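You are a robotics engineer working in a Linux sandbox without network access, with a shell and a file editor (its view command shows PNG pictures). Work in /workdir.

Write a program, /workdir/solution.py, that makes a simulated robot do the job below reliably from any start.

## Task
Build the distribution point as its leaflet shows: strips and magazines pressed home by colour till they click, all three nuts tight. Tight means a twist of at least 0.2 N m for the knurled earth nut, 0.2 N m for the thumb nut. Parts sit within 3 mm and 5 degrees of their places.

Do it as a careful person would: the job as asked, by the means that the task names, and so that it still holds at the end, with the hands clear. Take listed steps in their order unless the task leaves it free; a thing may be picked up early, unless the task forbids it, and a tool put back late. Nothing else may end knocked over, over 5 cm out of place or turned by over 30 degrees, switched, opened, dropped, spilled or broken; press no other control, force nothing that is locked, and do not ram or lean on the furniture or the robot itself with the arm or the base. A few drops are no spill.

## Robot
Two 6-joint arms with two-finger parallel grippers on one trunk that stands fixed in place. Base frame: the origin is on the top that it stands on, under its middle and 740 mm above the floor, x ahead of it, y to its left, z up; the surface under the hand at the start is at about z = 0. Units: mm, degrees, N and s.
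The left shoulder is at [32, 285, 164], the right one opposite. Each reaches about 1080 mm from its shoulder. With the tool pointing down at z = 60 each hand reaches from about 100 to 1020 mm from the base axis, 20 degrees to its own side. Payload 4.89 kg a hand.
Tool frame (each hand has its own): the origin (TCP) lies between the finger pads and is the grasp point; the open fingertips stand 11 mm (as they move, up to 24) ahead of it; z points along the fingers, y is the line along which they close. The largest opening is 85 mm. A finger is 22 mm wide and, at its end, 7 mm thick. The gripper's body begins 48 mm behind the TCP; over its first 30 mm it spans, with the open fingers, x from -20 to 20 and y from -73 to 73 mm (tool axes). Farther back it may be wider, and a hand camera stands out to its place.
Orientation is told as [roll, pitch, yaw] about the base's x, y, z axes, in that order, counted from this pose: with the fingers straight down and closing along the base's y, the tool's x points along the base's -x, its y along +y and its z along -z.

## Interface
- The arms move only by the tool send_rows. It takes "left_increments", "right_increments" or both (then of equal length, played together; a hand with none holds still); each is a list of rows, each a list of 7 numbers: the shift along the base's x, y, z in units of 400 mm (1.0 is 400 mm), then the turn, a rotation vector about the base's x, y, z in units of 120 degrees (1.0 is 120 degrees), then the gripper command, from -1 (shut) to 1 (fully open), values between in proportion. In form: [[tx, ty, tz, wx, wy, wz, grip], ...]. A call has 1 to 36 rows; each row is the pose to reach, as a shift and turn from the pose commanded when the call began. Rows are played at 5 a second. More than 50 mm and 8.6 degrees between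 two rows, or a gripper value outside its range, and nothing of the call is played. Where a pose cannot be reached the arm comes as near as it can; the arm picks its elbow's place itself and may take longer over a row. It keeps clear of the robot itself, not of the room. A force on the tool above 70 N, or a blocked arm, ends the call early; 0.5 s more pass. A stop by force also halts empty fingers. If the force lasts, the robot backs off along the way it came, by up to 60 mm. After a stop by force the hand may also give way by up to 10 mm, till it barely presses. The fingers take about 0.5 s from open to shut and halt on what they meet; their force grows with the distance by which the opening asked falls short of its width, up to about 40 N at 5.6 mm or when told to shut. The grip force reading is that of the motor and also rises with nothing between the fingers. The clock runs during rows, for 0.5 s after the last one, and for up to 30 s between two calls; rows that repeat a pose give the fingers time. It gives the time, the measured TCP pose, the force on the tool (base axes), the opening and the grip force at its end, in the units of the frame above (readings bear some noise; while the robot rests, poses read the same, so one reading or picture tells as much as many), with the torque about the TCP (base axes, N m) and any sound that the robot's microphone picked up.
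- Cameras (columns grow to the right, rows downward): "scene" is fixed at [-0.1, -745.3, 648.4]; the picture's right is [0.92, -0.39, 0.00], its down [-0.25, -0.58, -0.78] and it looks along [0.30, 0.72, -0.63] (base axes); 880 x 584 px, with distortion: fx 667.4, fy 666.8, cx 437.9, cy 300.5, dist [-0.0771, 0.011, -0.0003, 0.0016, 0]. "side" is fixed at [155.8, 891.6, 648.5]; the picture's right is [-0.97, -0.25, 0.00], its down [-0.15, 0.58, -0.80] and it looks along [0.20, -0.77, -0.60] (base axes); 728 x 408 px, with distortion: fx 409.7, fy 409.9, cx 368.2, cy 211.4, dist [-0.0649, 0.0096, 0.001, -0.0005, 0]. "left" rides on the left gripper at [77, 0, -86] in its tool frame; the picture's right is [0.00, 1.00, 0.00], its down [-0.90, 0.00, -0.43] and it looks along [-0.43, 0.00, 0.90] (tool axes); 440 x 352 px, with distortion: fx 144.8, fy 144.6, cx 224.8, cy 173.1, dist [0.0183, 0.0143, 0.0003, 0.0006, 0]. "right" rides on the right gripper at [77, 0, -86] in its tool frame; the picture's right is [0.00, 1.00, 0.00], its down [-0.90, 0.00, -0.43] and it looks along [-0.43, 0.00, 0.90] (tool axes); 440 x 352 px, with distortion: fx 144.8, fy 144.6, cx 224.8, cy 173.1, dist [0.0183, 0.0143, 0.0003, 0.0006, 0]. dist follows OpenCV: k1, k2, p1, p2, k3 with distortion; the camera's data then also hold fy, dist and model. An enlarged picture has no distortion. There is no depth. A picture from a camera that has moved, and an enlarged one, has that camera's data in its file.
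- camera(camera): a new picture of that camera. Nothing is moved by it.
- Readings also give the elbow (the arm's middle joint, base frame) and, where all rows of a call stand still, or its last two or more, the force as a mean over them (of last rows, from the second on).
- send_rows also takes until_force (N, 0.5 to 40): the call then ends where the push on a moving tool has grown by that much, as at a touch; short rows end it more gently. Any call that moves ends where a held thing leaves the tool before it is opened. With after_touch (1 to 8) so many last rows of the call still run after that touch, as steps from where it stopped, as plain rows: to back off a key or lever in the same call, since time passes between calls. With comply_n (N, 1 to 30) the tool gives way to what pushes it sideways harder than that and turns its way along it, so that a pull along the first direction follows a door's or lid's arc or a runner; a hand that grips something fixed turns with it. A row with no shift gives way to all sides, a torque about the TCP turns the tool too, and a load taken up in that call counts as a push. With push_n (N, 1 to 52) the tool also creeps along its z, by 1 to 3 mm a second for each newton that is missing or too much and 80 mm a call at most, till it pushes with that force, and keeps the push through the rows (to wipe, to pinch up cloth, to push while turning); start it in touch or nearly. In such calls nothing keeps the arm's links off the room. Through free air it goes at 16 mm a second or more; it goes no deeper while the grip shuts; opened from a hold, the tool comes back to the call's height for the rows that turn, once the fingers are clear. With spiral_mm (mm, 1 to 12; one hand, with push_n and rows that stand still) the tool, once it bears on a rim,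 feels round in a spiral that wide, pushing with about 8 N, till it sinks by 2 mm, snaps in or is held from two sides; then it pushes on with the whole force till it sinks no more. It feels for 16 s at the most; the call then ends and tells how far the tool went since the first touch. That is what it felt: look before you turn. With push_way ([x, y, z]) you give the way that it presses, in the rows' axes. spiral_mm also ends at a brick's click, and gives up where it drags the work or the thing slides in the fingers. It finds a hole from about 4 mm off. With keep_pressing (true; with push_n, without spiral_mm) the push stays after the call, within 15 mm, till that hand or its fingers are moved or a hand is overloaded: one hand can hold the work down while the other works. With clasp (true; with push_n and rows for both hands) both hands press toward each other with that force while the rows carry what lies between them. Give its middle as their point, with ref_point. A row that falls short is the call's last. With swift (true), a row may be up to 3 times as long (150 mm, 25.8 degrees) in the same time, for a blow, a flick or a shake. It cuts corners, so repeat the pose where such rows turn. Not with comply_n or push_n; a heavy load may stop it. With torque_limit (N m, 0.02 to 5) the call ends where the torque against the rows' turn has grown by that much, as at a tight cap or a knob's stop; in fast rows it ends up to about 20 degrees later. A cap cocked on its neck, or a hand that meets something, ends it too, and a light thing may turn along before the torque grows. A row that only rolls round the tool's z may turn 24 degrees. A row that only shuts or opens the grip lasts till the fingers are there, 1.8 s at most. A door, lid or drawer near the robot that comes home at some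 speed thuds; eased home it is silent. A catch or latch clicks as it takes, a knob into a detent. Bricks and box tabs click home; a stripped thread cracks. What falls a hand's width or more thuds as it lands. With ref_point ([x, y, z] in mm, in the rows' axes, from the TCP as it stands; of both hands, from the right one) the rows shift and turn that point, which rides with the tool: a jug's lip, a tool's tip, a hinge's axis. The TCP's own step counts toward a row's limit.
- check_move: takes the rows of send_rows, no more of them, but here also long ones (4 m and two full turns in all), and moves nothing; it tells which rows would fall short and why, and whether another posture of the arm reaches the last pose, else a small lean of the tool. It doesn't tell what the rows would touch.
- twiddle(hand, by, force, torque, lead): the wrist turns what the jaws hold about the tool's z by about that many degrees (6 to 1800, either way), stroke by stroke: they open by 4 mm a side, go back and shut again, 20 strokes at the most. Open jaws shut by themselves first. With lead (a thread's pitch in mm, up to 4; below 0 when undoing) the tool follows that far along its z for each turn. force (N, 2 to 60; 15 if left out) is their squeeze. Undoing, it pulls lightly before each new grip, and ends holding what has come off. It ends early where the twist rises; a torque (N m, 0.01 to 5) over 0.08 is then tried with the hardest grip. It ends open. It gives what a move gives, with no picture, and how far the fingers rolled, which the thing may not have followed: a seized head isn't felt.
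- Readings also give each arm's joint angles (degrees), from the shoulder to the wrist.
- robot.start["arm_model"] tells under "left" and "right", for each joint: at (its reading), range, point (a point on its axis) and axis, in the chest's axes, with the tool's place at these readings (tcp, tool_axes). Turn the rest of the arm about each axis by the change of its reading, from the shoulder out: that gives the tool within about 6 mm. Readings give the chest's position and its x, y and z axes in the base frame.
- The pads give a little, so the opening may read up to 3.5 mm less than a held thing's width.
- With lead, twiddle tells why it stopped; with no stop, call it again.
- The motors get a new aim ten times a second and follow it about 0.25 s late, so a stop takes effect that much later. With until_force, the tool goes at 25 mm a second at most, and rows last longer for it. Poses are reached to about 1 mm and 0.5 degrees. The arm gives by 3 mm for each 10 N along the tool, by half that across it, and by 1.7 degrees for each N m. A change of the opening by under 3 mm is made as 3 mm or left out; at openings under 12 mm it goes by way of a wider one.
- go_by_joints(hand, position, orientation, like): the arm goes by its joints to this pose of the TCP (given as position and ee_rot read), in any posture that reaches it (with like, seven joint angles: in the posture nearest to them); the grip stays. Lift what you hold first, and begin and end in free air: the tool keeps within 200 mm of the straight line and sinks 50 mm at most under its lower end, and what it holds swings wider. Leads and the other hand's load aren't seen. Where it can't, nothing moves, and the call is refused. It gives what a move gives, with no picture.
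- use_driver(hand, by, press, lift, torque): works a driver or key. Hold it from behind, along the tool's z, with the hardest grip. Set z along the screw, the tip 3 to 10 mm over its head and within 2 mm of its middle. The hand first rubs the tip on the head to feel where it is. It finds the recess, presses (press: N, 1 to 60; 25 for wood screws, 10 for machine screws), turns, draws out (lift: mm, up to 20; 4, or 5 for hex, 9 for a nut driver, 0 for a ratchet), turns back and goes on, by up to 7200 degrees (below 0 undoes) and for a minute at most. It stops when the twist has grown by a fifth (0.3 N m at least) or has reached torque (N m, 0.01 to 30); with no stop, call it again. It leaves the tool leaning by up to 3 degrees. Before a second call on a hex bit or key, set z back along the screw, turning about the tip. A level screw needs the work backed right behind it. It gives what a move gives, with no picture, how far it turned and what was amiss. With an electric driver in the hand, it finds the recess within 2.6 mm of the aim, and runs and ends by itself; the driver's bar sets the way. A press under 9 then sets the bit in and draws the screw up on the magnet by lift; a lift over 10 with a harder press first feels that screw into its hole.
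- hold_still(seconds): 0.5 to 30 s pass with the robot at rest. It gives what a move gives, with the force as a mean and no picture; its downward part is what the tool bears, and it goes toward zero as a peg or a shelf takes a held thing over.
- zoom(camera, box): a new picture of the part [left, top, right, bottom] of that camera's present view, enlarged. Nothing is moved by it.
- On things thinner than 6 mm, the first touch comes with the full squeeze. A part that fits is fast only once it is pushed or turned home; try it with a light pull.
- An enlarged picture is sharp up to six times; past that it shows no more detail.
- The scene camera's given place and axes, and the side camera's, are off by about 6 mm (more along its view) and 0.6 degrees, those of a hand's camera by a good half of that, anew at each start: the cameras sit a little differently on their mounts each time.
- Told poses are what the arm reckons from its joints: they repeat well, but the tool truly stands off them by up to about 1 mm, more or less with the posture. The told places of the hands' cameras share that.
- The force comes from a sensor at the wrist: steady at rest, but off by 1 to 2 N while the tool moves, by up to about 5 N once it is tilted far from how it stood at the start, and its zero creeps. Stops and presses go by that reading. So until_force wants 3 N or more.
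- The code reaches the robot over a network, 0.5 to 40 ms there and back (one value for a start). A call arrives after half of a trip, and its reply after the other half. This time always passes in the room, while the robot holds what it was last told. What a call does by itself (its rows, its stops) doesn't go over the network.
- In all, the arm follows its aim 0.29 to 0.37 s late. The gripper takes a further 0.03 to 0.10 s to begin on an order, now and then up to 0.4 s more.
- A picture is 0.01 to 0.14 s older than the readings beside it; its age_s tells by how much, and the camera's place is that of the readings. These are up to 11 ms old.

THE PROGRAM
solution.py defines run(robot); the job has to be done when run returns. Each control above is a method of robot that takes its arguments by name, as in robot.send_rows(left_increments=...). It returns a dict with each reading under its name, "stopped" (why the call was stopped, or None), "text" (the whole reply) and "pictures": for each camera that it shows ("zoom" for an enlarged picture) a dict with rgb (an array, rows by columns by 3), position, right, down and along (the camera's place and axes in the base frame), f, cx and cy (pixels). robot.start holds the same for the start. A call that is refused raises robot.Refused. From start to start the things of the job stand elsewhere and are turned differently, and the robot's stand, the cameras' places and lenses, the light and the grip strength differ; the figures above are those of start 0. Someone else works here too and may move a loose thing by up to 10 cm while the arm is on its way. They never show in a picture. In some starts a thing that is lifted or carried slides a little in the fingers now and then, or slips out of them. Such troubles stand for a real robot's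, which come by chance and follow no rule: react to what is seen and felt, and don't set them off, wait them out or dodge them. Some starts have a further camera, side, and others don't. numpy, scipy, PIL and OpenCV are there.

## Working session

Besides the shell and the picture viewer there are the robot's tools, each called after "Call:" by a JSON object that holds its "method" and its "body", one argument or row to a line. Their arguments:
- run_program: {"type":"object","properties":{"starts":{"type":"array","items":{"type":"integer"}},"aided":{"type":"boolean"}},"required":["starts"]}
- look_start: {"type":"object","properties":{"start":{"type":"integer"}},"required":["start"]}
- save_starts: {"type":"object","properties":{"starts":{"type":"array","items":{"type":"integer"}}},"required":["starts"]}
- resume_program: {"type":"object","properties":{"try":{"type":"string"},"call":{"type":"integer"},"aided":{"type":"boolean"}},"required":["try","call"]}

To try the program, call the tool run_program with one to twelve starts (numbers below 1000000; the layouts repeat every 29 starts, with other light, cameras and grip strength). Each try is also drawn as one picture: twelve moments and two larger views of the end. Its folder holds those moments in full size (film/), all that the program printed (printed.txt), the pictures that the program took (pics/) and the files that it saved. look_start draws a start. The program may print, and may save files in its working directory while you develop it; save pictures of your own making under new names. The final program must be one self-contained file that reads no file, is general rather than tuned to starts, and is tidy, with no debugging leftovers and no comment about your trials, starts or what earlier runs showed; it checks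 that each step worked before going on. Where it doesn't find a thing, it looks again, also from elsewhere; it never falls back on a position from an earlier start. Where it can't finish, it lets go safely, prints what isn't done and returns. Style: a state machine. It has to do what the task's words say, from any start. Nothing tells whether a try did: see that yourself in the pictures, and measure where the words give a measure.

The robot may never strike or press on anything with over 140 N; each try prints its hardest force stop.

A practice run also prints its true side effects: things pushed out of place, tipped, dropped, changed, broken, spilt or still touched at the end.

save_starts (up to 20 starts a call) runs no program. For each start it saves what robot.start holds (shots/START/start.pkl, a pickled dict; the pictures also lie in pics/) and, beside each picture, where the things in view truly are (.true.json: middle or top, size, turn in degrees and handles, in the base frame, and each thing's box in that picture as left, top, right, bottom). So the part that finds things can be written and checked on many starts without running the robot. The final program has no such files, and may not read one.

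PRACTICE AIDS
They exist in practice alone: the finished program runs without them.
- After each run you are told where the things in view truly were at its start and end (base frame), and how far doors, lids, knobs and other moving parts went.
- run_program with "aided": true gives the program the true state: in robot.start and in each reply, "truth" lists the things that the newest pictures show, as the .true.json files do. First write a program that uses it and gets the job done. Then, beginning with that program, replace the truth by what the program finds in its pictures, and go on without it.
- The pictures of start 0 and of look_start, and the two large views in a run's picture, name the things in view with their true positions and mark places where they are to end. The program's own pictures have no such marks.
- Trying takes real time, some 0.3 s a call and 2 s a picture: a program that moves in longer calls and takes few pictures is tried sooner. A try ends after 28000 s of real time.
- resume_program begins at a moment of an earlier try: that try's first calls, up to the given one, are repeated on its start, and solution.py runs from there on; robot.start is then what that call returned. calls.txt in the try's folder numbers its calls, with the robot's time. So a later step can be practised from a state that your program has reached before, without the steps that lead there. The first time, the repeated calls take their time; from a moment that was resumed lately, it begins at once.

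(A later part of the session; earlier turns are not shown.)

```bash
cd /workdir/dev; cat a_geom.py b_things.py
```

```text
"""Builds the distribution point: earth bar and nut, grommets, strips, magazines, cover and thumb nuts.

The hand cameras are calibrated on the fingers, every thing is measured by fitting its edges to enlarged
pictures, and a state machine takes the parts through find, pick, turn over, fit and check.
Units are mm, degrees, N and s; poses are 4 x 4 matrices in the base frame unless named otherwise.
"""
import collections
import contextlib
import copy
import dataclasses
import functools
import itertools
import math
import typing

import cv2
import numpy as np
from scipy.spatial.transform import Rotation

# ---------------------------------------------------------------------------------------------- geometry

X, Y, Z = np.eye(3)


def pose(rot=None, at=(0, 0, 0)):
    out = np.eye(4)
    if rot is not None:
        out[:3, :3] = rot
    out[:3, 3] = at
    return out


def shift(x=0.0, y=0.0, z=0.0):
    return pose(at=(x, y, z))


def rotvec_matrix(radians):
    return cv2.Rodrigues(np.asarray(radians, float))[0]


def turn(axis, degrees):
    return pose(rotvec_matrix(np.asarray(axis, float) * math.radians(degrees)))


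def inv(p):
    return pose(p[:3, :3].T, -p[:3, :3].T @ p[:3, 3])


def apply(p, points):
    return np.asarray(points, float) @ p[:3, :3].T + p[:3, 3]


def unit(v):
    return v / np.maximum(np.linalg.norm(v, axis=-1, keepdims=True), 1e-12)


def rotvec_of(p):
    """The turn of a pose as a rotation vector in degrees."""
    return Rotation.from_matrix(p[:3, :3]).as_rotvec(degrees=True)


def from_twist(twist):
    """A pose from a shift and a rotation vector in degrees."""
    return pose(rotvec_matrix(np.radians(twist[3:])), twist[:3])


def to_twist(p):
    return np.concatenate([p[:3, 3], rotvec_of(p)])


def gap(a, b):
    """Distance and angle between two poses."""
    d = to_twist(inv(a) @ b)
    return np.linalg.norm(d[:3]), np.linalg.norm(d[3:])


def nearest_axis(direction):
    return np.sign(direction) * (np.arange(3) == np.abs(direction).argmax())


def heading(p):
    return math.degrees(math.atan2(p[1, 0], p[0, 0]))


def on_table(x, y, yaw):
    return shift(x, y) @ turn(Z, yaw)


def wrap(degrees):
    return (degrees + 180.0) % 360.0 - 180.0


def lattice(*axes):
    return np.stack(np.meshgrid(*axes, indexing="ij"), -1)


def ramp(values, low, high):
    return np.clip((values - low) / (high - low), 0, 1)


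class Solid:
    """A rigid thing made of boxes and upright cylinders, with the edges that a picture of it shows."""

    def __init__(self, boxes=(), cylinders=(), rings=(), lines=(), spacing=2.0):
        # boxes: (x0, x1, y0, y1, z0, z1, colour); cylinders: (x, y, radius, z0, z1, colour)
        # rings: (x, y, z, radius) and lines: (start, end) are further edges; a colour ending in "~" shows none
        self.pieces = list(boxes), list(cylinders), list(rings)
        spans = np.array([b[:6] for b in boxes], float).reshape(-1, 3, 2)
        self.low, self.high = spans.min(2), spans.max(2)
        self.cylinders = np.array([c[:5] for c in cylinders], float).reshape(-1, 5)
        self.colours = [b[6] for b in boxes] + [c[5] for c in cylinders]
        self.spacing = spacing
        c = self.cylinders
        self.all_low = np.vstack([self.low, np.c_[c[:, :2] - c[:, 2:3], c[:, 3]]])
        self.all_high = np.vstack([self.high, np.c_[c[:, :2] + c[:, 2:3], c[:, 4]]])
        self.bounds = np.array([self.all_low.min(0), self.all_high.max(0)])
        self.corners = np.array(list(itertools.product(*self.bounds.T)))
        edges = [*self._box_edges(), *self._round_edges(rings), *self._line_edges(lines)]
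        edges = np.vstack(edges) if edges else np.zeros((0, 9))
        self.points, self.tangents, self.outward = edges[:, :3], edges[:, 3:6], edges[:, 6:]

    def piece_at(self, points):
        """The index of the last piece that holds each point, or -1."""
        p = points[:, None]
        c = self.cylinders
        in_box = ((p > self.low) & (p < self.high)).all(2)
        in_cylinder = (np.hypot(p[..., 0] - c[:, 0], p[..., 1] - c[:, 1]) < c[:, 2]) \
            & (p[..., 2] > c[:, 3]) & (p[..., 2] < c[:, 4])
        inside = np.hstack([in_box, in_cylinder])
        return np.where(inside.any(1), inside.shape[1] - 1 - inside[:, ::-1].argmax(1), -1)

    def _true_edges(self, points, tangents, first, second):
        """Keeps the points where the surface bends or changes its colour."""
        offsets = np.array([a * first + b * second for a, b in ((1, 1), (1, -1), (-1, -1), (-1, 1))])
        pieces = np.array([self.piece_at(points + 0.03 * o) for o in offsets])
        names = np.array(self.colours + [""])[pieces]
        filled = pieces >= 0
        kinds = np.array([len(set(n) - {""}) for n in names.T])
        count = filled.sum(0)
        keep = ((count == 1) | (count == 3) | ((count == 2) & (kinds == 2))) & ~np.char.endswith(names, "~").any(0)
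        outward = unit((offsets * ~filled[..., None]).sum(0))
        return np.hstack([points, tangents, outward])[keep]

    def _box_edges(self):
        for low, high in zip(self.low, self.high):
            for axis in range(3):
                length = high[axis] - low[axis]
                if length < 2.5:
                    continue
                count = max(1, int(length / self.spacing))
                u, v = (axis + 1) % 3, (axis + 2) % 3
                for a, b in itertools.product((low[u], high[u]), (low[v], high[v])):
                    points = np.zeros((count, 3))
                    points[:, axis] = low[axis] + (np.arange(count) + 0.5) * length / count
                    points[:, u], points[:, v] = a, b
                    along, first, second = (np.tile(np.eye(3)[k], (count, 1)) for k in (axis, u, v))
                    yield self._true_edges(points, along, first, second)

    def _round_edges(self, rings):
        circles = [(x, y, z, r, False) for x, y, r, z0, z1 in self.cylinders for z in (z0, z1)]
        for x, y, z, radius, drawn in circles + [(*ring, True) for ring in rings]:
            count = max(16, int(2 * math.pi * radius / self.spacing))
            angle = np.arange(count) * 2 * math.pi / count
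            radial = np.c_[np.cos(angle), np.sin(angle), np.zeros(count)]
            points, tangents, up = (x, y, z) + radius * radial, np.cross(Z, radial), np.tile(Z, (count, 1))
            yield np.hstack([points, tangents, up]) if drawn else self._true_edges(points, tangents, radial, up)

    @staticmethod
    def _line_edges(lines, count=12):
        for start, end in np.array(lines, float):
            points = np.linspace(start, end, count)
            yield np.hstack([points, np.tile(unit(end - start), (count, 1)), np.zeros((count, 3))])

    def joined(self, other, x, y, z):
        """This solid with the other one set into it at that place."""
        (boxes, cylinders, rings), (more_boxes, more_cylinders, more_rings) = self.pieces, other.pieces
        return Solid(boxes + [(*np.add(b[:6], (x, x, y, y, z, z)), b[6]) for b in more_boxes],
                     cylinders + [(*np.add(c[:5], (x, y, 0, z, z)), c[5]) for c in more_cylinders],
                     rings + [np.add(ring, (x, y, z, 0)) for ring in more_rings], spacing=self.spacing)

    def with_edges(self, points, tangents):
        """The same shape with no other edges than these."""
        twin = copy.copy(self)
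        twin.points, twin.tangents, twin.outward, twin.spacing = points, tangents, 0 * points, math.inf
        return twin

    def edges_from(self, eye):
        """Edge points, their tangents and outward directions, with the outlines of cylinders seen from the eye."""
        points, tangents, outward = [self.points], [self.tangents], [self.outward]
        for (x, y, radius, z0, z1), colour in zip(self.cylinders, self.colours[len(self.low):]):
            count = int((z1 - z0) / self.spacing)
            distance = math.hypot(eye[0] - x, eye[1] - y)
            if count < 2 or distance < 1.5 * radius or colour.endswith("~"):
                continue
            for sign in (1, -1):
                angle = math.atan2(eye[1] - y, eye[0] - x) + sign * math.acos(radius / distance)
                radial = np.array([math.cos(angle), math.sin(angle), 0.0])
                heights = z0 + (np.arange(count) + 0.5) * (z1 - z0) / count
                points.append((x, y, 0) + radius * radial + heights[:, None] * Z)
                tangents.append(np.tile(Z, (count, 1)))
                outward.append(np.tile(radial, (count, 1)))
        return np.vstack(points), np.vstack(tangents), np.vstack(outward)

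    def first_hit(self, starts, ends, margin=0.0):
        """For each segment the piece that it meets first (or -1), and how far along it that is."""
        starts, ends = np.broadcast_arrays(starts, ends)
        way = ends - starts
        way = np.where(np.abs(way) < 1e-9, 1e-9, way)
        a = (self.all_low - margin - starts[:, None]) / way[:, None]
        b = (self.all_high + margin - starts[:, None]) / way[:, None]
        enter, leave = np.minimum(a, b).max(2), np.maximum(a, b).min(2)
        if len(self.cylinders):
            offset = starts[:, None, :2] - self.cylinders[:, :2]
            square = (way[:, :2] ** 2).sum(1)[:, None]
            middle = -(offset * way[:, None, :2]).sum(2) / square
            spread = middle ** 2 - ((offset ** 2).sum(2) - (self.cylinders[:, 2] + margin) ** 2) / square
            half = np.where(spread > 0, np.sqrt(np.abs(spread)), -1e9)
            n = len(self.low)
            enter[:, n:] = np.maximum(enter[:, n:], middle - half)
            leave[:, n:] = np.minimum(leave[:, n:], middle + half)
        enter = np.where((enter < leave) & (leave > 0) & (enter < 1), enter, np.inf)
        depth = enter.min(1)
        return np.where(np.isfinite(depth), enter.argmin(1), -1), depth

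    def distance(self, points):
        """How far each point is from the pieces' bounding boxes (below 0 inside)."""
        d = np.maximum(self.all_low - points[:, None], points[:, None] - self.all_high)
        return (np.linalg.norm(np.maximum(d, 0), axis=2) + np.minimum(d.max(2), 0)).min(1)


def mirrored(boxes, x=False, y=False):
    """The boxes together with their mirror images."""
    boxes = list(boxes)
    if x:
        boxes += [(-b[1], -b[0], *b[2:]) for b in boxes]
    if y:
        boxes += [(b[0], b[1], -b[3], -b[2], *b[4:]) for b in boxes]
    return boxes


# ------------------------------------------------------------------------------------------------ things
# Each thing's frame has its origin under its middle as it stands upright, x along its length.

ROW_Y = {"green": -12.0, "orange": 26.0, "blue": 64.0}     # the strips' rows across the case
STUD_Y, POST_X, SLOT_X = -60.0, 87.0, 65.0
WALL_TOP, STUD_TOP, POST_TOP, COVER_TOP = 31.0, 45.0, 98.0, 54.0
DETOUR = 40.0       # the cost of a grip after which a part has to be set down as it lay
HANDLE = (-34.45, 34.45, -6.7, 6.7, COVER_TOP, 74.3)


def case_solid(colour, fine):
    boxes = [(-106, 106, -94, 94, 0, 4.5, "grey"), (-106, 106, 90.1, 94, 0, WALL_TOP, "grey"),
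             (-53, 53, -94, -90.1, 0, WALL_TOP, "grey"), (-106, 106, -94, -90.1, 0, 11.1, "grey"),
             (-35.8, 35.8, STUD_Y - 10.3, STUD_Y + 10.3, 1, 20.7, "grey")]
    boxes += mirrored([(102.1, 106, -94, 94, 0, WALL_TOP, "grey"), (77, 106, -94, -90.1, 0, WALL_TOP, "grey"),
                       (52.35, 65.7, -27.8, 80, 1, 20.9, "grey")], x=True)
    boxes += [(-52, 52, y - 7, y + 7, 3, 4.5, stripe) for stripe, y in ROW_Y.items()]
    cylinders = [(0, STUD_Y, 3, 10, STUD_TOP - 1.2, "brass")]
    for x in (POST_X, -POST_X):
        cylinders += [(x, 0, 2.9, 20, POST_TOP - 1.6, "grey"), (x, 0, 6, 1, 29.4, "grey")]
    if fine:
        boxes += mirrored([(52.6, 66.1, y - 13.5, y + 13.5, 19, 29.4, "grey~") for y in ROW_Y.values()], x=True)
        boxes += mirrored([(24, 34.5, STUD_Y + s * 7, STUD_Y + s * 10.5, 10, 25, "grey~") for s in (1, -1)], x=True)
    return Solid(boxes, cylinders, spacing=3.0)


def strip_solid(colour, fine):
    boxes = [(-62, 62, -10, 10, 0, 19.8, colour)] + mirrored([(-52, 52, 3, 9, 19, 24.6, colour)], y=True)
    return Solid(boxes + mirrored([(-51.3, 51.3, 3, 9, 24.5, 31.4, "white")], y=True), spacing=1.5)


def magazine_solid(colour, fine):
    boxes = [(-57.75, 57.75, -10.95, 10.95, 10.8, 27.4, colour), (-48, 48, -2.8, 2.8, 1.6, 11, "brass")]
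    boxes += mirrored([(52.5, 57.75, -10.95, 10.95, 0, 11, colour)], x=True)
    if fine:
        boxes += [(-53, 53, -6.45, 6.45, 27, 27.8, "black")]
        boxes += [(10.4 * i - 50.55, 10.4 * i - 43.05, -5.15, 5.15, 27, 28.5, "white") for i in range(10)]
    else:
        boxes += [(-52, 52, -6, 6, 27, 28, "white")]
    return Solid(boxes, spacing=1.5)


def bar_solid(colour, fine):
    screws = (-30, -21, 21, 30)
    boxes = [(-35.75, 35.75, -6.85, 6.85, 0, 12, colour)] + [(x - 1.5, x + 1.5, -6.9, 6.9, 4.5, 7.5, "black~") for x in screws]
    return Solid(boxes, [(x, 0, 2.95, 11, 12.1, "white") for x in screws], [(0, 0, z, 3.8) for z in (-0.2, 12)], spacing=1.0)


def grommet_solid(colour, fine):
    boxes = mirrored([(-15.9, 15.9, 2.55, 7.45, 0, 19.2, colour)], y=True) + [(-11.6, 11.6, -4, 4, 0, 19.2, colour)]
    return Solid(boxes, spacing=1.0)


def nut_solid(colour, fine):
    cylinders = [(0, 0, 13, 5.3, 15.4, colour), (0, 0, 8, 0, 6, colour)]
    return Solid(cylinders=cylinders, rings=[(0, 0, z, 3.3) for z in (-0.3, 15.9)], spacing=1.0)


def cover_solid(colour, fine):
    """The cover's opaque parts: its rim, corner posts, handle and the rings round its holes."""
    boxes = mirrored([(102.8, 106.25, -94.25, 94.25, 0, 7.8, colour)], x=True)
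    boxes += mirrored([(-106.25, 106.25, 90.8, 94.25, 0, 7.8, colour)], y=True)
    boxes += mirrored([(102.8, 106.25, 90.8, 94.25, 0, COVER_TOP, colour)], x=True, y=True)
    rings = [(x, 0, COVER_TOP + 0.1, r) for x in (POST_X, -POST_X) for r in (3.9, 9.35)]
    return Solid(boxes + [(*HANDLE, colour)], rings=rings, spacing=2.0)


@dataclasses.dataclass(frozen=True)
class Kind:
    """What all things of one kind have in common."""
    name: str
    solid: typing.Callable      # makes its shape from a colour, in fine or in coarse detail
    patch: tuple                # by which it is noticed from above: length, width, height, and breadth of its border
    rests: tuple = ((0, 0, 1),)     # its own axes that may point up as it lies on the table
    width: float = 0.0          # between the fingers, as it stands upright
    tips: float = 3.0           # how far over its underside the fingertips stay
    entry: float = 0.0          # how far over its seat it first meets the case
    inside: float = 0.0         # how far over its seat it is surely past that rim
    push: float = 10.0          # the force that takes it home
    snaps: bool = False         # it clicks home, and is long enough for two hands


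FACES = ((0, 0, 1), (0, 1, 0), (0, -1, 0), (0, 0, -1))
CASE = Kind("case", case_solid, (212, 188, 10, 9))
COVER = Kind("cover", cover_solid, CASE.patch, width=14, tips=59, entry=14, inside=5)
BAR = Kind("bar", bar_solid, (72, 15, 8, 8), FACES, width=14, tips=2, entry=23, inside=2)
NUT = Kind("nut", nut_solid, (24, 24, 9, 12), ((0, 0, 1), (1, 0, 0), (0, 0, -1)), width=26, tips=4, entry=11, inside=8.5)
GROMMET = Kind("grommet", grommet_solid, (32, 17, 11, 9), ((0, 0, 1), (0, 1, 0), (1, 0, 0)), width=15, entry=20, inside=14, push=18)
STRIP = Kind("strip", strip_solid, (120, 24, 16, 12), FACES, width=20, entry=9, inside=4.5, push=32, snaps=True)
MAGAZINE = Kind("magazine", magazine_solid, STRIP.patch, FACES, width=22, tips=6, entry=11, inside=5, push=32, snaps=True)


class Thing:
    """A thing of the job: its shape, its seat in the case, and where it is believed to be.

    A hold is its pose in the frame of the tool that has it; a grip is the tool's pose in its frame.
    """

    def __init__(self, name, kind, colour, seat=(0, 0, 0)):
        self.name, self.kind, self.colour, self.seat = name, kind, colour, shift(*seat)
        self.solid, self.sketch = kind.solid(colour, True), kind.solid(colour, False)
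        self.halo = "black" if kind is COVER else colour        # the shade that should not go on round it
        low, high = self.solid.bounds
        self.size, self.middle = high - low, (low + high) / 2
        top = COVER_TOP if kind is COVER else high[2]
        blocks = [(low[0], high[0], low[1], high[1], 0, top, "~")] + [(*HANDLE, "~")] * (kind is COVER)
        self.block = self.solid if kind is CASE else Solid(blocks)
        hull = lattice(*[np.linspace(a, b, 2 + int((b - a) / 30)) for a, b in zip(low, (*high[:2], top))]).reshape(-1, 3)
        self.hull = np.c_[hull, np.zeros(len(hull))]
        self.pose = None        # in the base frame, while it lies loose
        self.score = 0.0        # how well it matched the picture there
        self.last_place = None  # where to look first when it is lost
        self.seated = False     # it sits at its seat, or (a nut) on its thread
        self.tight = False      # a nut has taken the torque
        self.done = False

    def lose(self, at):
        self.pose, self.score, self.last_place = None, 0.0, apply(at, self.middle)[:2]

    def take_in(self, part):
        """From now on the part's edges help to tell where this thing is."""
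        self.solid = self.solid.joined(part.solid, *part.seat[:3, 3])
        self.sketch = self.sketch.joined(part.sketch, *part.seat[:3, 3])

    def is_over(self, case, at):
        """Whether with that pose it stands upright in the way into its seat."""
        offset = inv(case @ self.seat) @ at
        lined_up = self.kind is NUT or abs(offset[1, 0]) < 0.05
        return lined_up and offset[2, 2] > 0.99 and np.linalg.norm(offset[:2, 3]) < 2.5 and offset[2, 3] < self.kind.inside

    def resting(self, up):
        """Its pose with the given axis of its own upward and its middle over the origin of the table."""
        up = np.asarray(up, float)
        along = Z if up[0] else X
        lying = pose(np.array([along, np.cross(up, along), up]))
        return shift(z=abs(up @ self.size) / 2) @ lying @ pose(at=-self.middle)

    def aligned(self, at, axis, direction, middle):
        """The pose after the least turn that lays its axis along the direction, with its middle at that point."""
        turned = Rotation.align_vectors([direction], [at[:3, :3] @ axis])[0].as_matrix() @ at[:3, :3]
        return pose(turned, middle - turned @ self.middle)

    def settled(self, at):
        """The nearest pose in which it lies flat on the table."""
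        up = nearest_axis(at[2, :3])
        return self.aligned(at, up, Z, (*apply(at, self.middle)[:2], abs(up @ self.size) / 2))

    def lies_flat(self):
        distance, angle = gap(self.pose, self.settled(self.pose))
        return distance < 4 and angle < 5

    def squared(self, hold):
        """The hold once the pads have lined it up between them."""
        if self.kind is NUT:
            hold = hold @ turn(Z, math.degrees(math.atan2(-hold[1, 0], hold[1, 1])))
        return self.aligned(hold, nearest_axis(hold[1, :3]), Y, apply(hold, self.middle) * (1, 0, 1))

    def width(self, hold):
        """The opening of the fingers in that hold."""
        closing = np.abs(hold[1, :3]).argmax()
        return self.kind.width if closing == 1 or self.kind is NUT else self.size[closing]

    def rest_in(self, hold):
        """Of its axes that can point up when it is set down from that hold, the one nearest to its top."""
        axes = np.vstack([self.kind.rests, np.negative(self.kind.rests)])
        return max(axes, key=lambda axis: min(-hold[2, :3] @ axis, 0.55) + 0.01 * axis[2])

    def can_go_in(self, hold):
        return abs(hold[1, 1]) > 0.8 and -hold[2, 2] > (0.9 if self.kind is NUT else 0.55)

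    def grip(self, up, yaw=0.0, along=0.0, lean=0.0, tilt=0.0):
        """A grip from the side of that axis.

        The tool leans about the line along which its fingers close, and tilts across that line.
        """
        tips = (self.kind.tips if up[2] > 0 else 3.0) + np.abs(np.sin(np.radians([lean, tilt]))) @ (11, 19)
        at_tips = inv(self.resting(up)) @ shift(along, 0, tips) @ turn(Z, yaw) @ turn(Y, lean) @ turn(X, tilt) @ TOOL_DOWN
        return at_tips @ shift(z=-fingertip(self.width(inv(at_tips))))

    def tipping_grip(self, up, new_up, side):
        """A grip that leans halfway between two of its axes, so that it can be set down with either one upward."""
        ahead, closing = -unit(up + new_up), side * np.cross(up, new_up)
        tips = self.middle + sum(axis * (9.3 - abs(axis @ self.size) / 2) for axis in (up, new_up))
        at_tips = pose(np.c_[np.cross(closing, ahead), closing, ahead], tips)
        return at_tips @ shift(z=-fingertip(self.width(inv(at_tips))))

    def grips(self, up):
        """(cost, grip) for the ways to pick it up with that axis upward; those that get it no nearer to upright cost most."""
        kind, yaws, alongs = self.kind, (0, 180), (0,)
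        leans, tilts, cost, tipping = (0, 15, -15, 30, -30, 45, -45), (0, 12, -12, 22, -22), 0, []
        if kind is NUT:
            yaws, leans = range(0, 360, 30 if up[2] else 180), (0,)
        elif kind is COVER:
            leans, tilts = leans[:5], (0,)
        elif up[2] > 0:
            alongs = (0, 12, -12, 30, -30) if kind.snaps else (0, 10, -10) if kind is BAR else alongs
        elif kind.snaps:
            alongs, leans = (8, -8) if up[2] else (38, -38), leans[:5]
        if up[2] <= 0 and not kind.snaps:
            leans, cost = leans[:5], DETOUR
            tipping = [(0, turn(Z, spin) @ self.tipping_grip(up, new_up, side))
                       for spin in range(0, 360, 30 if kind is NUT and up[2] else 360) for side in (1, -1)
                       for new_up in ([Z] if up[2] == 0 else [X] if kind is NUT else [Y, -Y])]
        return tipping + [(cost + abs(lean) / 3 + abs(tilt) / 1.5 + (up[2] > 0) * abs(along) / 3, self.grip(up, yaw, along, lean, tilt))
                          for yaw, along, lean, tilt in itertools.product(yaws, alongs, leans, tilts)]


def make_parts():
    """The parts in the leaflet's order."""
    parts = [Thing("earth bar", BAR, "brass", (0, STUD_Y, 22)), Thing("earth nut", NUT, "brass", (0, STUD_Y, 34))]
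    ends = (("first", 1), ("second", -1))
    parts += [Thing(f"{name} grommet", GROMMET, "black", (end * SLOT_X, -92, 12)) for name, end in ends]
    parts += [Thing(f"{colour} {kind.name}", kind, colour, (0, y, z))
              for kind, z in ((STRIP, 22), (MAGAZINE, 43)) for colour, y in ROW_Y.items()]
    parts += [Thing("cover", COVER, "grey", (0, 0, 32))]
    return parts + [Thing(f"{name} thumb nut", NUT, "black", (end * POST_X, 0, 32 + COVER_TOP)) for name, end in ends]
```

```bash
cd /workdir/dev; cat c_vision.py d_arm.py
```

```text
# ------------------------------------------------------------------------------------------------ vision

SHADES = ("green", "orange", "blue", "brass", "black", "white", "grey", "wood")
CELL = 2.5                      # the pitch of maps of the table


def camera_pose(picture):
    axes = np.c_[picture["right"], picture["down"], picture["along"]]
    return pose(Rotation.from_matrix(axes).as_matrix(), picture["position"])


def sample(image, pixels, smooth=cv2.INTER_LINEAR):
    """The image's values at an (m, n, 2) array of pixels."""
    return cv2.remap(image, np.ascontiguousarray(pixels, np.float32), None, smooth, borderMode=cv2.BORDER_REPLICATE)


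def twists_within(reach, step):
    """Twists on a grid that reaches so far to both sides in each of the six directions."""
    counts = np.round(np.divide(reach, step)).astype(int)
    return lattice(*[np.arange(-n, n + 1) for n in counts]).reshape(-1, 6) * np.asarray(step, float)


def twisted(start, frame, twist):
    """The pose after a twist that is given in the frame's axes and about its origin."""
    return frame @ from_twist(twist) @ inv(frame) @ start


def shades_of(rgb):
    """How much each pixel looks like each of the SHADES, with the table's wood as the reference."""
    red, green, blue = np.log(cv2.GaussianBlur(rgb.astype(np.float32), (0, 0), 0.5) + 10).transpose(2, 0, 1)
    warm, cold, light = red - green, blue - green, (red + green + blue) / 3
    woody = (np.abs(warm - 0.15) < 0.12) & (np.abs(cold + 0.26) < 0.12)
    if woody.mean() > 0.08:
        warm, cold = warm - np.median(warm[woody]) + 0.17, cold - np.median(cold[woody]) - 0.24
        light = light - np.median(light[woody])
    else:
        light = light - np.median(light)
    chroma = np.hypot(warm, cold)
    neutral, dark = ramp(chroma, 0.2, 0.1), ramp(light, -0.5, -0.8)
    return np.array([ramp(np.minimum(-warm, -warm - 1.2 * cold), 0.08, 0.2),
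                     ramp(warm, 0.27, 0.38) * ramp(cold, -0.1, -0.2),
                     ramp(cold, 0.12, 0.28),
                     ramp(-cold - 1.4 * warm, 0.07, 0.17) * ramp(warm, -0.08, -0.02),
                     dark * ramp(chroma, 0.45, 0.35),
                     neutral * ramp(light, -0.3, 0.0),
                     neutral * (1 - dark),
                     ramp(np.hypot(warm - 0.17, cold + 0.24), 0.14, 0.07) * (1 - dark)])


class View:
    """An enlarged picture of a hand camera, and the ways to lay a model over it."""

    def __init__(self, picture, mount):
        self.rgb = picture["rgb"]
        self.size = np.array(self.rgb.shape[1::-1])
        self.f, self.centre = picture["f"], np.array([picture["cx"], picture["cy"]])
        self.pose = camera_pose(picture) @ mount
        self.eye = self.pose[:3, 3]
        self.tone = self.rgb.astype(np.float32)
        grain = np.median(np.abs(self.tone - cv2.GaussianBlur(self.tone, (0, 0), 1.2))[::3, ::3])
        self.tone *= 0.9 / max(grain, 0.9)
        self.shades = shades_of(self.rgb)
        self.free = np.ones(self.rgb.shape[:2], np.uint8)       # pixels that the robot does not fill
        self.screens = []                                       # (solid, pose) of what may stand in the way

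    def blank_out(self, balls):
        angle = np.radians(np.arange(0, 360, 30))[:, None]
        for *middle, radius in balls:
            if apply(inv(self.pose), middle)[2] > radius + 20:
                first = unit(np.cross(middle - self.eye, self.pose[:3, 0]))
                second = unit(np.cross(middle - self.eye, first))
                rim = self.project(middle + (radius + 3) * (first * np.cos(angle) + second * np.sin(angle)))
                cv2.fillConvexPoly(self.free, rim.round().astype(np.int32), 0)

    def project(self, points):
        local = apply(inv(self.pose), points)
        return local[..., :2] / np.maximum(local[..., 2:], 1.0) * self.f + self.centre

    def project_twisted(self, points, frame, twists):
        """Pixels of the points for each of the twists."""
        seen = inv(self.pose) @ frame
        turns = seen[:3, :3] @ Rotation.from_rotvec(twists[:, 3:], degrees=True).as_matrix()
        local = apply(inv(frame), points).astype(np.float32) @ turns.transpose(0, 2, 1).astype(np.float32)
        local += apply(seen, twists[:, :3])[:, None].astype(np.float32)
        return local[..., :2] / local[..., 2:] * np.float32(self.f) + self.centre.astype(np.float32)

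    def rays(self, pixels):
        """The lines of sight through the pixels, each as a long vector from the eye."""
        return 2000 * np.c_[(pixels - self.centre) / self.f, np.ones(len(pixels))] @ self.pose[:3, :3].T

    def scale(self, point):
        """Pixels to a millimetre at this point."""
        return self.f / max(apply(inv(self.pose), point)[2], 1.0)

    def indices(self, pixels):
        """The rows and columns of the nearest pixels."""
        nearest = np.clip(pixels + 0.5, 0, self.size - 1).astype(int)
        return nearest[..., 1], nearest[..., 0]

    def covers(self, pixels, border=0.0):
        inside = ((pixels >= border) & (pixels <= self.size - 1 - border)).all(-1)
        return inside & (self.free[self.indices(pixels)] > 0)

    def shows(self, points, border=0.0):
        """Which points lie in the picture with nothing known in front of them."""
        shown = self.covers(self.project(points), border)
        for solid, at in self.screens:
            shown &= solid.first_hit(apply(inv(at), points), apply(inv(at), self.eye), 1.0)[0] < 0
        return shown

    # colours

    def plan(self, shade, cells):
        """The shade at each of a map's cells, and which of them the picture covers."""
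        pixels = self.project(cells)
        return sample(self.shades[SHADES.index(shade)], pixels), self.covers(pixels)

    def notice(self, shade, patch, count):
        """The likeliest places (score, x, y, yaw) of a patch of this shade with another shade round it."""
        length, width, height, border = patch
        cells = lattice(np.arange(-100, 760, CELL), self.eye[1] + np.arange(-450, 450, CELL), [height])[:, :, 0]
        amount, covered = self.plan(shade, cells)
        amount = (amount * covered).astype(np.float32)
        reach = np.arange(-math.ceil(math.hypot(length, width) / 2 / CELL) - 4, 1) * CELL
        offsets = lattice(*[np.r_[reach, -reach[-2::-1]]] * 2)
        yaws, scores = np.arange(0, 180, 180 if length == width else 7.5), []
        for yaw in yaws:
            beyond = (np.abs(offsets @ turn(Z, yaw)[:2, :2]) - (length / 2, width / 2)).max(2)
            inside, around = ramp(beyond, 1.25, -1.25) * (beyond >= -border), 1.0 * ((beyond > 3) & (beyond < 9))
            scores.append(cv2.filter2D(amount, -1, inside / inside.sum() - around / around.sum()))
        best, places = np.max(scores, 0), []
        while len(places) < count and best.max() > 0.18:
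            row, column = np.unravel_index(best.argmax(), best.shape)
            yaw = yaws[np.argmax([score[row, column] for score in scores])]
            places.append((best[row, column], *cells[row, column, :2], yaw))
            along = (cells[..., :2] - cells[row, column, :2]) @ turn(Z, yaw)[:2, :2]
            best[(np.abs(along) < (0.7 * length, 0.8 * width)).all(2)] = 0
        return places

    def surface(self, solid, at, shade):
        """Points of the solid's visible surface and of a halo round it, their shades and weights, and the share shown."""
        corners = self.project(apply(at, solid.corners))
        halo = 4 * self.scale(apply(at, solid.bounds.mean(0)))
        low, high = corners.min(0) - halo, corners.max(0) + halo
        step = math.sqrt(np.prod(high - low) / 2500)
        pixels = lattice(np.arange(low[0], high[0], step), np.arange(low[1], high[1], step)).reshape(-1, 2)
        rays = self.rays(pixels)
        eye, ends = apply(inv(at), self.eye), apply(inv(at), self.eye + rays)
        near, depth = solid.first_hit(eye, ends, 3.5)
        rays, ends, depth = rays[near >= 0], ends[near >= 0], depth[near >= 0]
        piece, inner = solid.first_hit(eye, ends)
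        points = self.eye + rays * np.where(piece >= 0, inner, depth)[:, None]
        shades = np.array([SHADES.index(name.strip("~")) for name in solid.colours + [shade]])[piece]
        shown = self.shows(points)
        inside = shown & (piece >= 0)
        weights = 1 / np.sqrt(np.bincount(shades[inside], minlength=len(SHADES)) + 20)[shades]    # small patches count
        weights *= np.where(piece >= 0, 1.0, -0.7) / max(weights[inside].sum(), 1)
        return points[shown], shades[shown], weights[shown], inside.sum() / max((piece >= 0).sum(), 1)

    def likeness(self, solid, at, shade):
        """How well the picture's colours fit the solid (1 at best), and the share of it that is in view."""
        points, shades, weights, shown = self.surface(solid, at, shade)
        return self.shades[(shades, *self.indices(self.project(points)))] @ weights, shown

    # edges

    def outline(self, solid, at, border):
        """The solid's visible edge points, and the edges' normals in the picture."""
        eye = apply(inv(at), self.eye)
        points, tangents, outward = solid.edges_from(eye)
        free = solid.first_hit(points + 0.1 * (outward + unit(eye - points)), eye)[0] < 0
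        points, ahead = apply(at, points[free]), apply(at, (points + 0.1 * tangents)[free])
        shown = self.shows(points, border)
        return points[shown], unit(self.project(ahead[shown]) - self.project(points[shown]))[:, ::-1] * (1, -1)

    def nearest_edges(self, pixels, normals, reach):
        """How far along each normal the picture has an edge, and how strong that is."""
        steps = np.arange(-reach - 1, reach + 1.01, 0.5)
        lines = pixels[:, None] + steps[:, None] * normals[:, None]
        along = (normals[:, ::-1] * (1, -1))[:, None]
        profile = sum(sample(self.tone, lines + k * along, cv2.INTER_CUBIC) for k in range(-2, 3)) / 5
        slope = np.linalg.norm(profile[:, 3:] - profile[:, :-3], axis=2) / 1.5
        steps = (steps[3:] + steps[:-3]) / 2
        peaks = (slope[:, 1:-1] > slope[:, :-2]) & (slope[:, 1:-1] >= slope[:, 2:])
        merit = peaks * np.sqrt(slope[:, 1:-1]) * np.exp(-0.5 * (steps[1:-1] / (0.6 * reach)) ** 2)
        best, rows = merit.argmax(1) + 1, np.arange(len(pixels))
        before, top, after = slope[rows, best - 1], slope[rows, best], slope[rows, best + 1]
        offsets = steps[best] + 0.25 * (before - after) / np.minimum(before - 2 * top + after, -1e-6)
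        return np.where(peaks.any(1), offsets, reach), np.where(peaks.any(1), top, 0.0)

    def fit(self, solid, start, frame, spread, reach=1.5, twist=(0,) * 6):
        """Fits a pose to the edges within reach (mm); spread is its uncertainty in the frame's six directions.

        Gives the pose, and the share of the solid's edges that the picture bears out.
        """
        twist, spread, share = np.array(twist, float), np.array(spread, float), 0.0
        scale = self.scale(apply(start, solid.bounds.mean(0)))
        fine = max(1.5, 0.5 * scale)
        for window in [*np.geomspace(max(reach * scale, fine), fine, 4), fine]:
            points, normals = self.outline(solid, twisted(start, frame, twist), window + 3)
            if len(points) < 12:
                return start, 0.0
            offsets, strength = self.nearest_edges(self.project(points), normals, window)
            nudged = self.project_twisted(points, frame, np.vstack([np.zeros(6), 0.1 * np.eye(6)]))
            slopes = ((nudged[1:] - nudged[0]) * normals).sum(2).T / 0.1
            trust = np.clip((strength - 1.5) / 6, 0, 1) * 60 / len(points) / (fine / 5) ** 2
            step = np.zeros(6)
            for width in np.geomspace(window, max(window / 3, fine / 2), 4):
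                weights = trust / (1 + ((offsets - slopes @ step) / width) ** 2) ** 2
                step = np.linalg.solve(slopes.T @ (slopes * weights[:, None]) + np.diag(spread ** -2.0),
                                       slopes.T @ (weights * offsets) - twist / spread ** 2)
            twist += step
            share = np.mean((np.abs(offsets - slopes @ step) < 0.45 * fine) & (strength > 2.5))
        return twisted(start, frame, twist), share

    def edge_field(self):
        """The direction of the edge at each pixel, as a vector at the doubled angle."""
        soft = cv2.GaussianBlur(self.tone, (0, 0), 0.9)
        across, down = (cv2.Sobel(soft, cv2.CV_32F, *order) / 8 for order in ((1, 0), (0, 1)))
        tensor = np.dstack([(across ** 2 - down ** 2).sum(2), (2 * across * down).sum(2)])
        return tensor / (np.linalg.norm(tensor, axis=2, keepdims=True) + 16)

    def trace(self, solid, at):
        """A copy of the solid that has the edges which this picture shows on it."""
        grid = lattice(*[np.arange(4.0, n - 4, 3) for n in self.size]).reshape(-1, 2)
        eye = apply(inv(at), self.eye)
        grid = grid[solid.first_hit(eye, apply(inv(at), self.eye + self.rays(grid)), 1.0)[0] >= 0]
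        field = self.edge_field[self.indices(grid)]
        angle = np.arctan2(field[:, 1], field[:, 0]) / 2
        normals = np.c_[np.cos(angle), np.sin(angle)]
        offsets, strength = self.nearest_edges(grid, normals, 1.5)
        pixels = grid + offsets[:, None] * normals
        rays, beside = (self.rays(p) for p in (pixels, pixels + normals[:, ::-1] * (1, -1)))
        depth = solid.first_hit(eye, apply(inv(at), self.eye + rays), 0.4)[1]
        clear = np.isfinite(depth) & (strength > 4) & (np.linalg.norm(field, axis=1) > 0.35)
        points = self.eye + rays[clear] * depth[clear, None]
        shown = self.shows(points)
        return solid.with_edges(apply(inv(at), points[shown]), unit(beside - rays)[clear][shown] @ at[:3, :3])

    def search(self, solid, start, frame, spread, reach, step, shade=None, tries=3):
        """Like fit, but begins at the most promising twists within reach; a shade lets the colours count too.

        Gives the pose and how well it fits (1 at best).
        """
        twists, coarse = twists_within(reach, step), max(step[:2])
        blur = max(0.8, 0.4 * coarse * self.scale(apply(start, solid.bounds.mean(0))))
        field = cv2.GaussianBlur(self.edge_field, (0, 0), blur)
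        scores = np.full(len(twists), -1.0)
        for turned in np.unique(twists[:, 3:], axis=0):
            members, middle = (twists[:, 3:] == turned).all(1), np.r_[0, 0, 0, turned]
            at, shifts = twisted(start, frame, middle), twists[members] - middle
            points, normals = self.outline(solid, at, 2)
            if len(points) < 12:
                continue
            keep = slice(None, None, 1 + len(points) // 250)
            wanted = np.c_[normals[keep, 0] ** 2 - normals[keep, 1] ** 2, 2 * normals[keep, 0] * normals[keep, 1]]
            scores[members] = (sample(field, self.project_twisted(points[keep], frame, shifts)) * wanted).sum(2).mean(1)
            if shade:
                points, shades, weights, _ = self.surface(solid, at, shade)
                scores[members] += self.shades[(shades, *self.indices(self.project_twisted(points, frame, shifts)))] @ weights
        results = []
        for _ in range(min(tries, len(twists))):
            best = twists[scores.argmax()]
            at, share = self.fit(solid, start, frame, spread, coarse, best)
            results.append((at, (share + self.likeness(solid, at, shade)[0]) / 2 if shade else share))
            scores[(np.abs(twists - best) < 1.5 * np.array(step)).all(1)] = -2
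        return max(results, key=lambda result: result[1])

# -------------------------------------------------------------------------------------------------- arms

TOOL_DOWN = pose(np.diag([-1.0, 1.0, -1.0]))
CAMERA = shift(77, 0, -86) @ turn(Y, -25.5) @ turn(Z, 90)       # a hand camera in its tool's frame, as it is told
FULL_OPENING = 85.3
MAX_ROWS = 36


class Trouble(Exception):
    """A step did not work out; the state machine decides what to do about it."""


def fingertip(opening):
    """How far the fingertips stand ahead of the TCP at this opening."""
    return math.sqrt(57.5 ** 2 - (opening / 2 - 5.7) ** 2) - 33.0


@functools.lru_cache
def hand_balls(opening):
    """Balls (x, y, z, radius) in the tool frame that cover the hand; the fingers are given as points."""
    tip, half = fingertip(opening), opening / 2
    finger = [(x, half + y, tip - z, 0) for x in (-11, 0, 11) for y in (0, 7) for z in (0, 9, 18, 28)]
    finger += [(x, half + 13.5, tip - z, 0) for x in (-7, 7) for z in (11, 20, 30)]
    finger += [(0, half + 7, tip - 42, 13), (0, half + 22, tip - 50, 11), (0, half / 2 + 42, tip / 2 - 58, 11),
               (0, 59, -80, 13), (9, half * 0.7 + 8, tip - 62, 11), (-9, half * 0.7 + 8, tip - 62, 11), (0, 22, -80, 21)]
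    body = [(0, 0, -68, 20), (0, 0, -115, 41), (0, 0, -145, 41), (84, 0, -104, 24), (55, 0, -118, 12),
            (-44, 0, -104, 20), (-44, 0, -122, 20)]
    return np.array(finger + [(x, -y, z, r) for x, y, z, r in finger] + body, float)


@functools.lru_cache
def hand_solid(opening):
    """What the hand hides from its own camera, in the tool frame."""
    tip, half = fingertip(opening), opening / 2
    return Solid(mirrored([(-11, 11, half, half + 7, tip - 38, tip, "~"), (-8, 8, half + 6, half + 14, tip - 38, tip - 8, "~"),
                           (-19, 19, half - 2, half + 36, -90, tip - 40, "~"), (-15, 15, half, half + 16, -90, tip - 35, "~")],
                          y=True) + [(-20, 20, -73, 73, -90, -57, "~")])


def chain(start, end, radius, count):
    return np.c_[np.linspace(start, end, count), np.full(count, radius)]


def moved(balls, by):
    return np.c_[apply(by, balls[:, :3]), balls[:, 3]]


def ball_gap(a, b):
    return (np.linalg.norm(a[:, None, :3] - b[:, :3], axis=2) - a[:, 3:] - b[:, 3]).min()


TRUNK = np.vstack([chain((0, 0, 10), (0, 0, 40), 42, 3), chain((-75, 0, 80), (0, 0, 80), 22, 5),
                   chain((-15, 0, 100), (-250, 0, 800), 24, 24)])


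class Arm:
    """One arm: its kinematics, its readings and its moves.

    A stance is (azimuth, reach, height, pitch, bend, roll): the wrist's centre in cylinder coordinates about
    the arm's column, and the three wrist angles. The right arm is treated as the left one's mirror image.
    """

    def __init__(self, robot, side):
        self.robot, self.side = robot, side
        self.mirror = np.array([1.0, 1.0 if side == "left" else -1.0, 1.0])
        model = robot.start["arm_model"][side]
        column, shoulder, _, elbow, wrist1, wrist2, wrist3 = np.array(model["point"]) * self.mirror
        across = np.array(model["axis"][1]) * self.mirror * self.mirror[1]
        self.column = column + np.array(robot.start["chest position"]) * self.mirror
        self.upper = np.linalg.norm(np.cross(elbow - shoulder, across))
        self.fore = np.linalg.norm(wrist1 - elbow)
        self.sideways = abs((wrist2 - column) @ across)
        self.knuckle = abs((wrist3 - wrist2) @ model["axis"][5] if side == "left" else
                           (wrist3 - wrist2) * self.mirror @ model["axis"][5])
        self.tool = np.linalg.norm(np.array(model["tcp"]) * self.mirror - wrist3) + self.knuckle
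        self.lens = robot.start["pictures"][side]
        self.read(robot.start)
        self.at = self.measured                 # where the tool stands when nothing pushes it
        self.grip = 1.0
        self.mount, self.calibrated = np.eye(4), False      # how the camera truly sits against what is told of it
        self.part, self.hold = None, None       # what the fingers hold, and its pose in the tool frame
        self.looks = None                       # its solid with the edges that it showed when it was gripped
        self.engaged = False                    # the hand is among things, and has to back out before it travels

    # kinematics

    def stance(self, tool):
        x_axis, z_axis, at = (tool[:3, k] * self.mirror for k in (0, 2, 3))
        centre = at - self.tool * z_axis - self.column
        reach = math.sqrt(max(centre[0] ** 2 + centre[1] ** 2 - self.sideways ** 2, 0.0))
        azimuth = math.atan2(centre[1], centre[0]) + math.atan2(self.sideways, reach)
        out = np.array([math.cos(azimuth), math.sin(azimuth), 0.0])
        across = np.array([-out[1], out[0], 0.0])
        knuckle = unit(np.cross(z_axis, across))
        angles = (math.atan2(knuckle @ out, knuckle[2]), math.acos(np.clip(-z_axis @ across, -1, 1)),
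                  math.atan2(x_axis @ np.cross(z_axis, knuckle), -x_axis @ knuckle))
        pitch, bend, roll = np.degrees(angles)
        return np.array([wrap(math.degrees(azimuth)), reach, centre[2], wrap(pitch - 90) + 90, bend, roll])

    def _frame(self, stance):
        azimuth, pitch, bend, roll = np.radians(stance[[0, 3, 4, 5]])
        out = np.array([math.cos(azimuth), math.sin(azimuth), 0.0])
        across = np.array([-out[1], out[0], 0.0])
        knuckle = out * math.sin(pitch) + Z * math.cos(pitch)
        down = out * math.cos(pitch) - Z * math.sin(pitch)
        z_axis = down * math.sin(bend) - across * math.cos(bend)
        x_axis = (down * math.cos(bend) + across * math.sin(bend)) * -math.sin(roll) - knuckle * math.cos(roll)
        centre = self.column + stance[1] * out - self.sideways * across + stance[2] * Z
        return out, across, knuckle, x_axis, z_axis, centre

    def tool_pose(self, stance):
        x_axis, z_axis, centre = (v * self.mirror for v in self._frame(stance)[3:])
        return pose(np.c_[x_axis, np.cross(z_axis, x_axis), z_axis], centre + self.tool * z_axis)

    def _shoulder_and_elbow(self, stance):
        pitch = math.radians(stance[3])
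        out, up = stance[1] - self.knuckle * math.sin(pitch), stance[2] - self.knuckle * math.cos(pitch)
        cosine = (out ** 2 + up ** 2 - self.upper ** 2 - self.fore ** 2) / (2 * self.upper * self.fore)
        elbow = math.acos(np.clip(cosine, -1, 1))
        lead = math.atan2(self.fore * math.sin(elbow), self.upper + self.fore * math.cos(elbow))
        return math.degrees(math.atan2(out, up) - lead), math.degrees(elbow)

    def slack(self, stance):
        """Degrees to the nearest limit of the joints' useful ranges (below 0 beyond it)."""
        shoulder, elbow = self._shoulder_and_elbow(stance)
        wrist = 90 + shoulder + elbow - stance[3]
        return min(160 - abs(stance[0]), shoulder + 78, 105 - shoulder, elbow - 16, 158 - elbow, wrist + 55, 262 - wrist,
                   stance[4] - 22, 158 - stance[4], 169 - abs(stance[5]), stance[1] - 60)

    def links(self, stance):
        """Balls that cover the column with the shoulder and upper arm, the forearm, and the wrist."""
        out, across, knuckle, _, z_axis, centre = self._frame(stance)
        lean = math.radians(self._shoulder_and_elbow(stance)[0])
        shoulder = self.column - 138 * across
        elbow = shoulder + self.upper * (out * math.sin(lean) + Z * math.cos(lean))
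        wrist2 = centre - self.knuckle * knuckle
        wrist1 = wrist2 + 127 * across
        inner = [chain(self.column - 140 * Z, self.column + 10 * Z, 68, 4), chain(self.column, shoulder - 10 * across, 61, 4),
                 chain(shoulder, elbow, 52, 9), chain(elbow - 10 * across, elbow + 135 * across, 60, 4)]
        fore = [chain(elbow + 131 * across, wrist1, 42, 9)]
        wrist = [chain(wrist1 + 15 * across, wrist2, 43, 4), chain(wrist2 - 18 * knuckle, centre, 43, 4),
                 chain(centre - 18 * z_axis, centre + 75 * z_axis, 43, 3)]
        return [np.vstack(balls) * (*self.mirror, 1) for balls in (inner, fore, wrist)]

    def body(self, tool=None, opening=None):
        """Balls that cover the whole arm and its hand."""
        tool = self.at if tool is None else tool
        hand = moved(hand_balls(self.opening if opening is None else opening), tool)
        return np.vstack(self.links(self.stance(tool)) + [hand])

    # readings and moves

    def read(self, reply):
        turned = Rotation.from_euler("xyz", reply[self.side + "_ee_rot"], degrees=True).as_matrix()
        self.measured = pose(turned, reply[self.side + "_position"]) @ TOOL_DOWN
        self.opening = reply[self.side + "_width"]
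        self.force = np.array(reply.get(self.side + "_mean force", reply[self.side + "_force"]))
        self.moment = np.array(reply[self.side + "_moment"])
        self.reply = reply
        return reply

    def rows(self, path):
        """The path as rows; their rotation vectors run on steadily past half a turn."""
        rows, last = [], np.zeros(3)
        for tool in path:
            turned = rotvec_of(tool @ inv(self.at))
            last = min(turned, turned - 360 * unit(turned), key=lambda option: np.linalg.norm(option - last))
            rows.append([*map(float, (tool[:3, 3] - self.at[:3, 3]) / 400), *map(float, last / 120), self.grip])
        return rows

    def send(self, path, opening=None, **options):
        """Plays one row for each pose of the path; an opening of 0 shuts the fingers with their whole force."""
        if opening is not None:
            self.grip = float(np.clip(2 * opening / FULL_OPENING - 1, -1, 1))
        reply = self.read(self.robot.send_rows(**{self.side + "_increments": self.rows(path)}, **options))
        distance, angle = gap(path[-1], self.measured)
        arrived = not reply["stopped"] and "push_n" not in options and distance < 2.0 and angle < 1.0
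        self.at = path[-1] if arrived else self.measured
        return reply

    def line(self, goal, step=25.0):
        """Poses on the straight way to the goal, starting and ending gently."""
        twist = np.r_[goal[:3, 3] - self.at[:3, 3], rotvec_of(goal @ inv(self.at))]
        count = math.ceil(max(np.linalg.norm(twist[:3]) / step, np.linalg.norm(twist[3:]) / 6, 1e-6))
        shares = (np.arange(count + 1) + 0.5).clip(max=count) / count if count > 1 else [1.0]
        return [pose(from_twist(twist * s)[:3, :3] @ self.at[:3, :3], self.at[:3, 3] + twist[:3] * s) for s in shares]

    def follow(self, path, opening=None):
        """Goes along the path through free air and comes to rest at its end."""
        path = list(path) + [path[-1]]
        while path:
            turns = 120 * np.array(self.rows(path[:MAX_ROWS]))[:, 3:6]
            playable = (np.linalg.norm(np.diff(turns, axis=0), axis=1) < 8.4) & (np.linalg.norm(turns[1:], axis=1) < 170)
            count = 1 + int(np.cumprod(playable).sum())
            reply = self.send(path[:count], opening)
            distance, angle = gap(path[count - 1], self.measured)
            if reply["stopped"] or distance > 6 or angle > 3:
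                raise Trouble(f"the {self.side} arm did not get through: {reply['stopped'] or 'it fell short'}")
            path = path[count:]

    def slide(self, goal, opening=None, step=25.0):
        self.follow(self.line(goal, step), opening)

    def set_fingers(self, opening):
        self.send([self.at], opening)

    def sweep(self, stances, step=42.0):
        """Poses along the stances, spaced as one row may go."""
        stances = np.array(stances)
        fine = np.vstack([np.linspace(a, b, 12, endpoint=False) for a, b in zip(stances, stances[1:])] + [stances[-1]])
        poses = [self.tool_pose(s) for s in fine]
        steps = [gap(a, b) for a, b in zip(poses, poses[1:])]
        length = np.r_[0, np.cumsum([max(distance / step, angle / 7.2, 1e-6) for distance, angle in steps])]
        count = math.ceil(length[-1])
        marks = (np.arange(count + 1) + 0.5).clip(max=count) * length[-1] / count
        return np.array([np.interp(marks, length, column) for column in fine.T]).T

    def swing(self, goal):
        """Goes a short way to the goal with each joint turning one way only."""
        self.follow([self.tool_pose(stance) for stance in self.sweep([self.stance(self.at), self.stance(goal)])])

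    def can_play(self, path):
        """Whether the robot finds all of the path within its reach and clear of itself."""
        keep = np.unique(np.linspace(0, len(path) - 1, min(len(path), 30)).round().astype(int))
        reply = self.robot.check_move(**{self.side + "_increments": self.rows([path[i] for i in keep])})
        return "would fall short" not in reply["text"]

    def feel(self, way, force, step=3.0):
        """Shifts the tool by that way until it meets the force; tells whether it did."""
        count = min(MAX_ROWS - 1, math.ceil(np.linalg.norm(way) / step))
        path = [pose(at=np.multiply(way, k / count)) @ self.at for k in range(1, count + 1)]
        stopped = self.send(path + path[-1:], until_force=force)["stopped"]
        if stopped and "force" not in stopped:
            raise Trouble(f"the {self.side} arm was stopped: {stopped}")
        return bool(stopped)

    def twiddle(self, **options):
        reply = self.read(self.robot.twiddle(hand=self.side, **options))
        self.at, self.grip = self.measured, 2 * self.opening / FULL_OPENING - 1
        return reply
```

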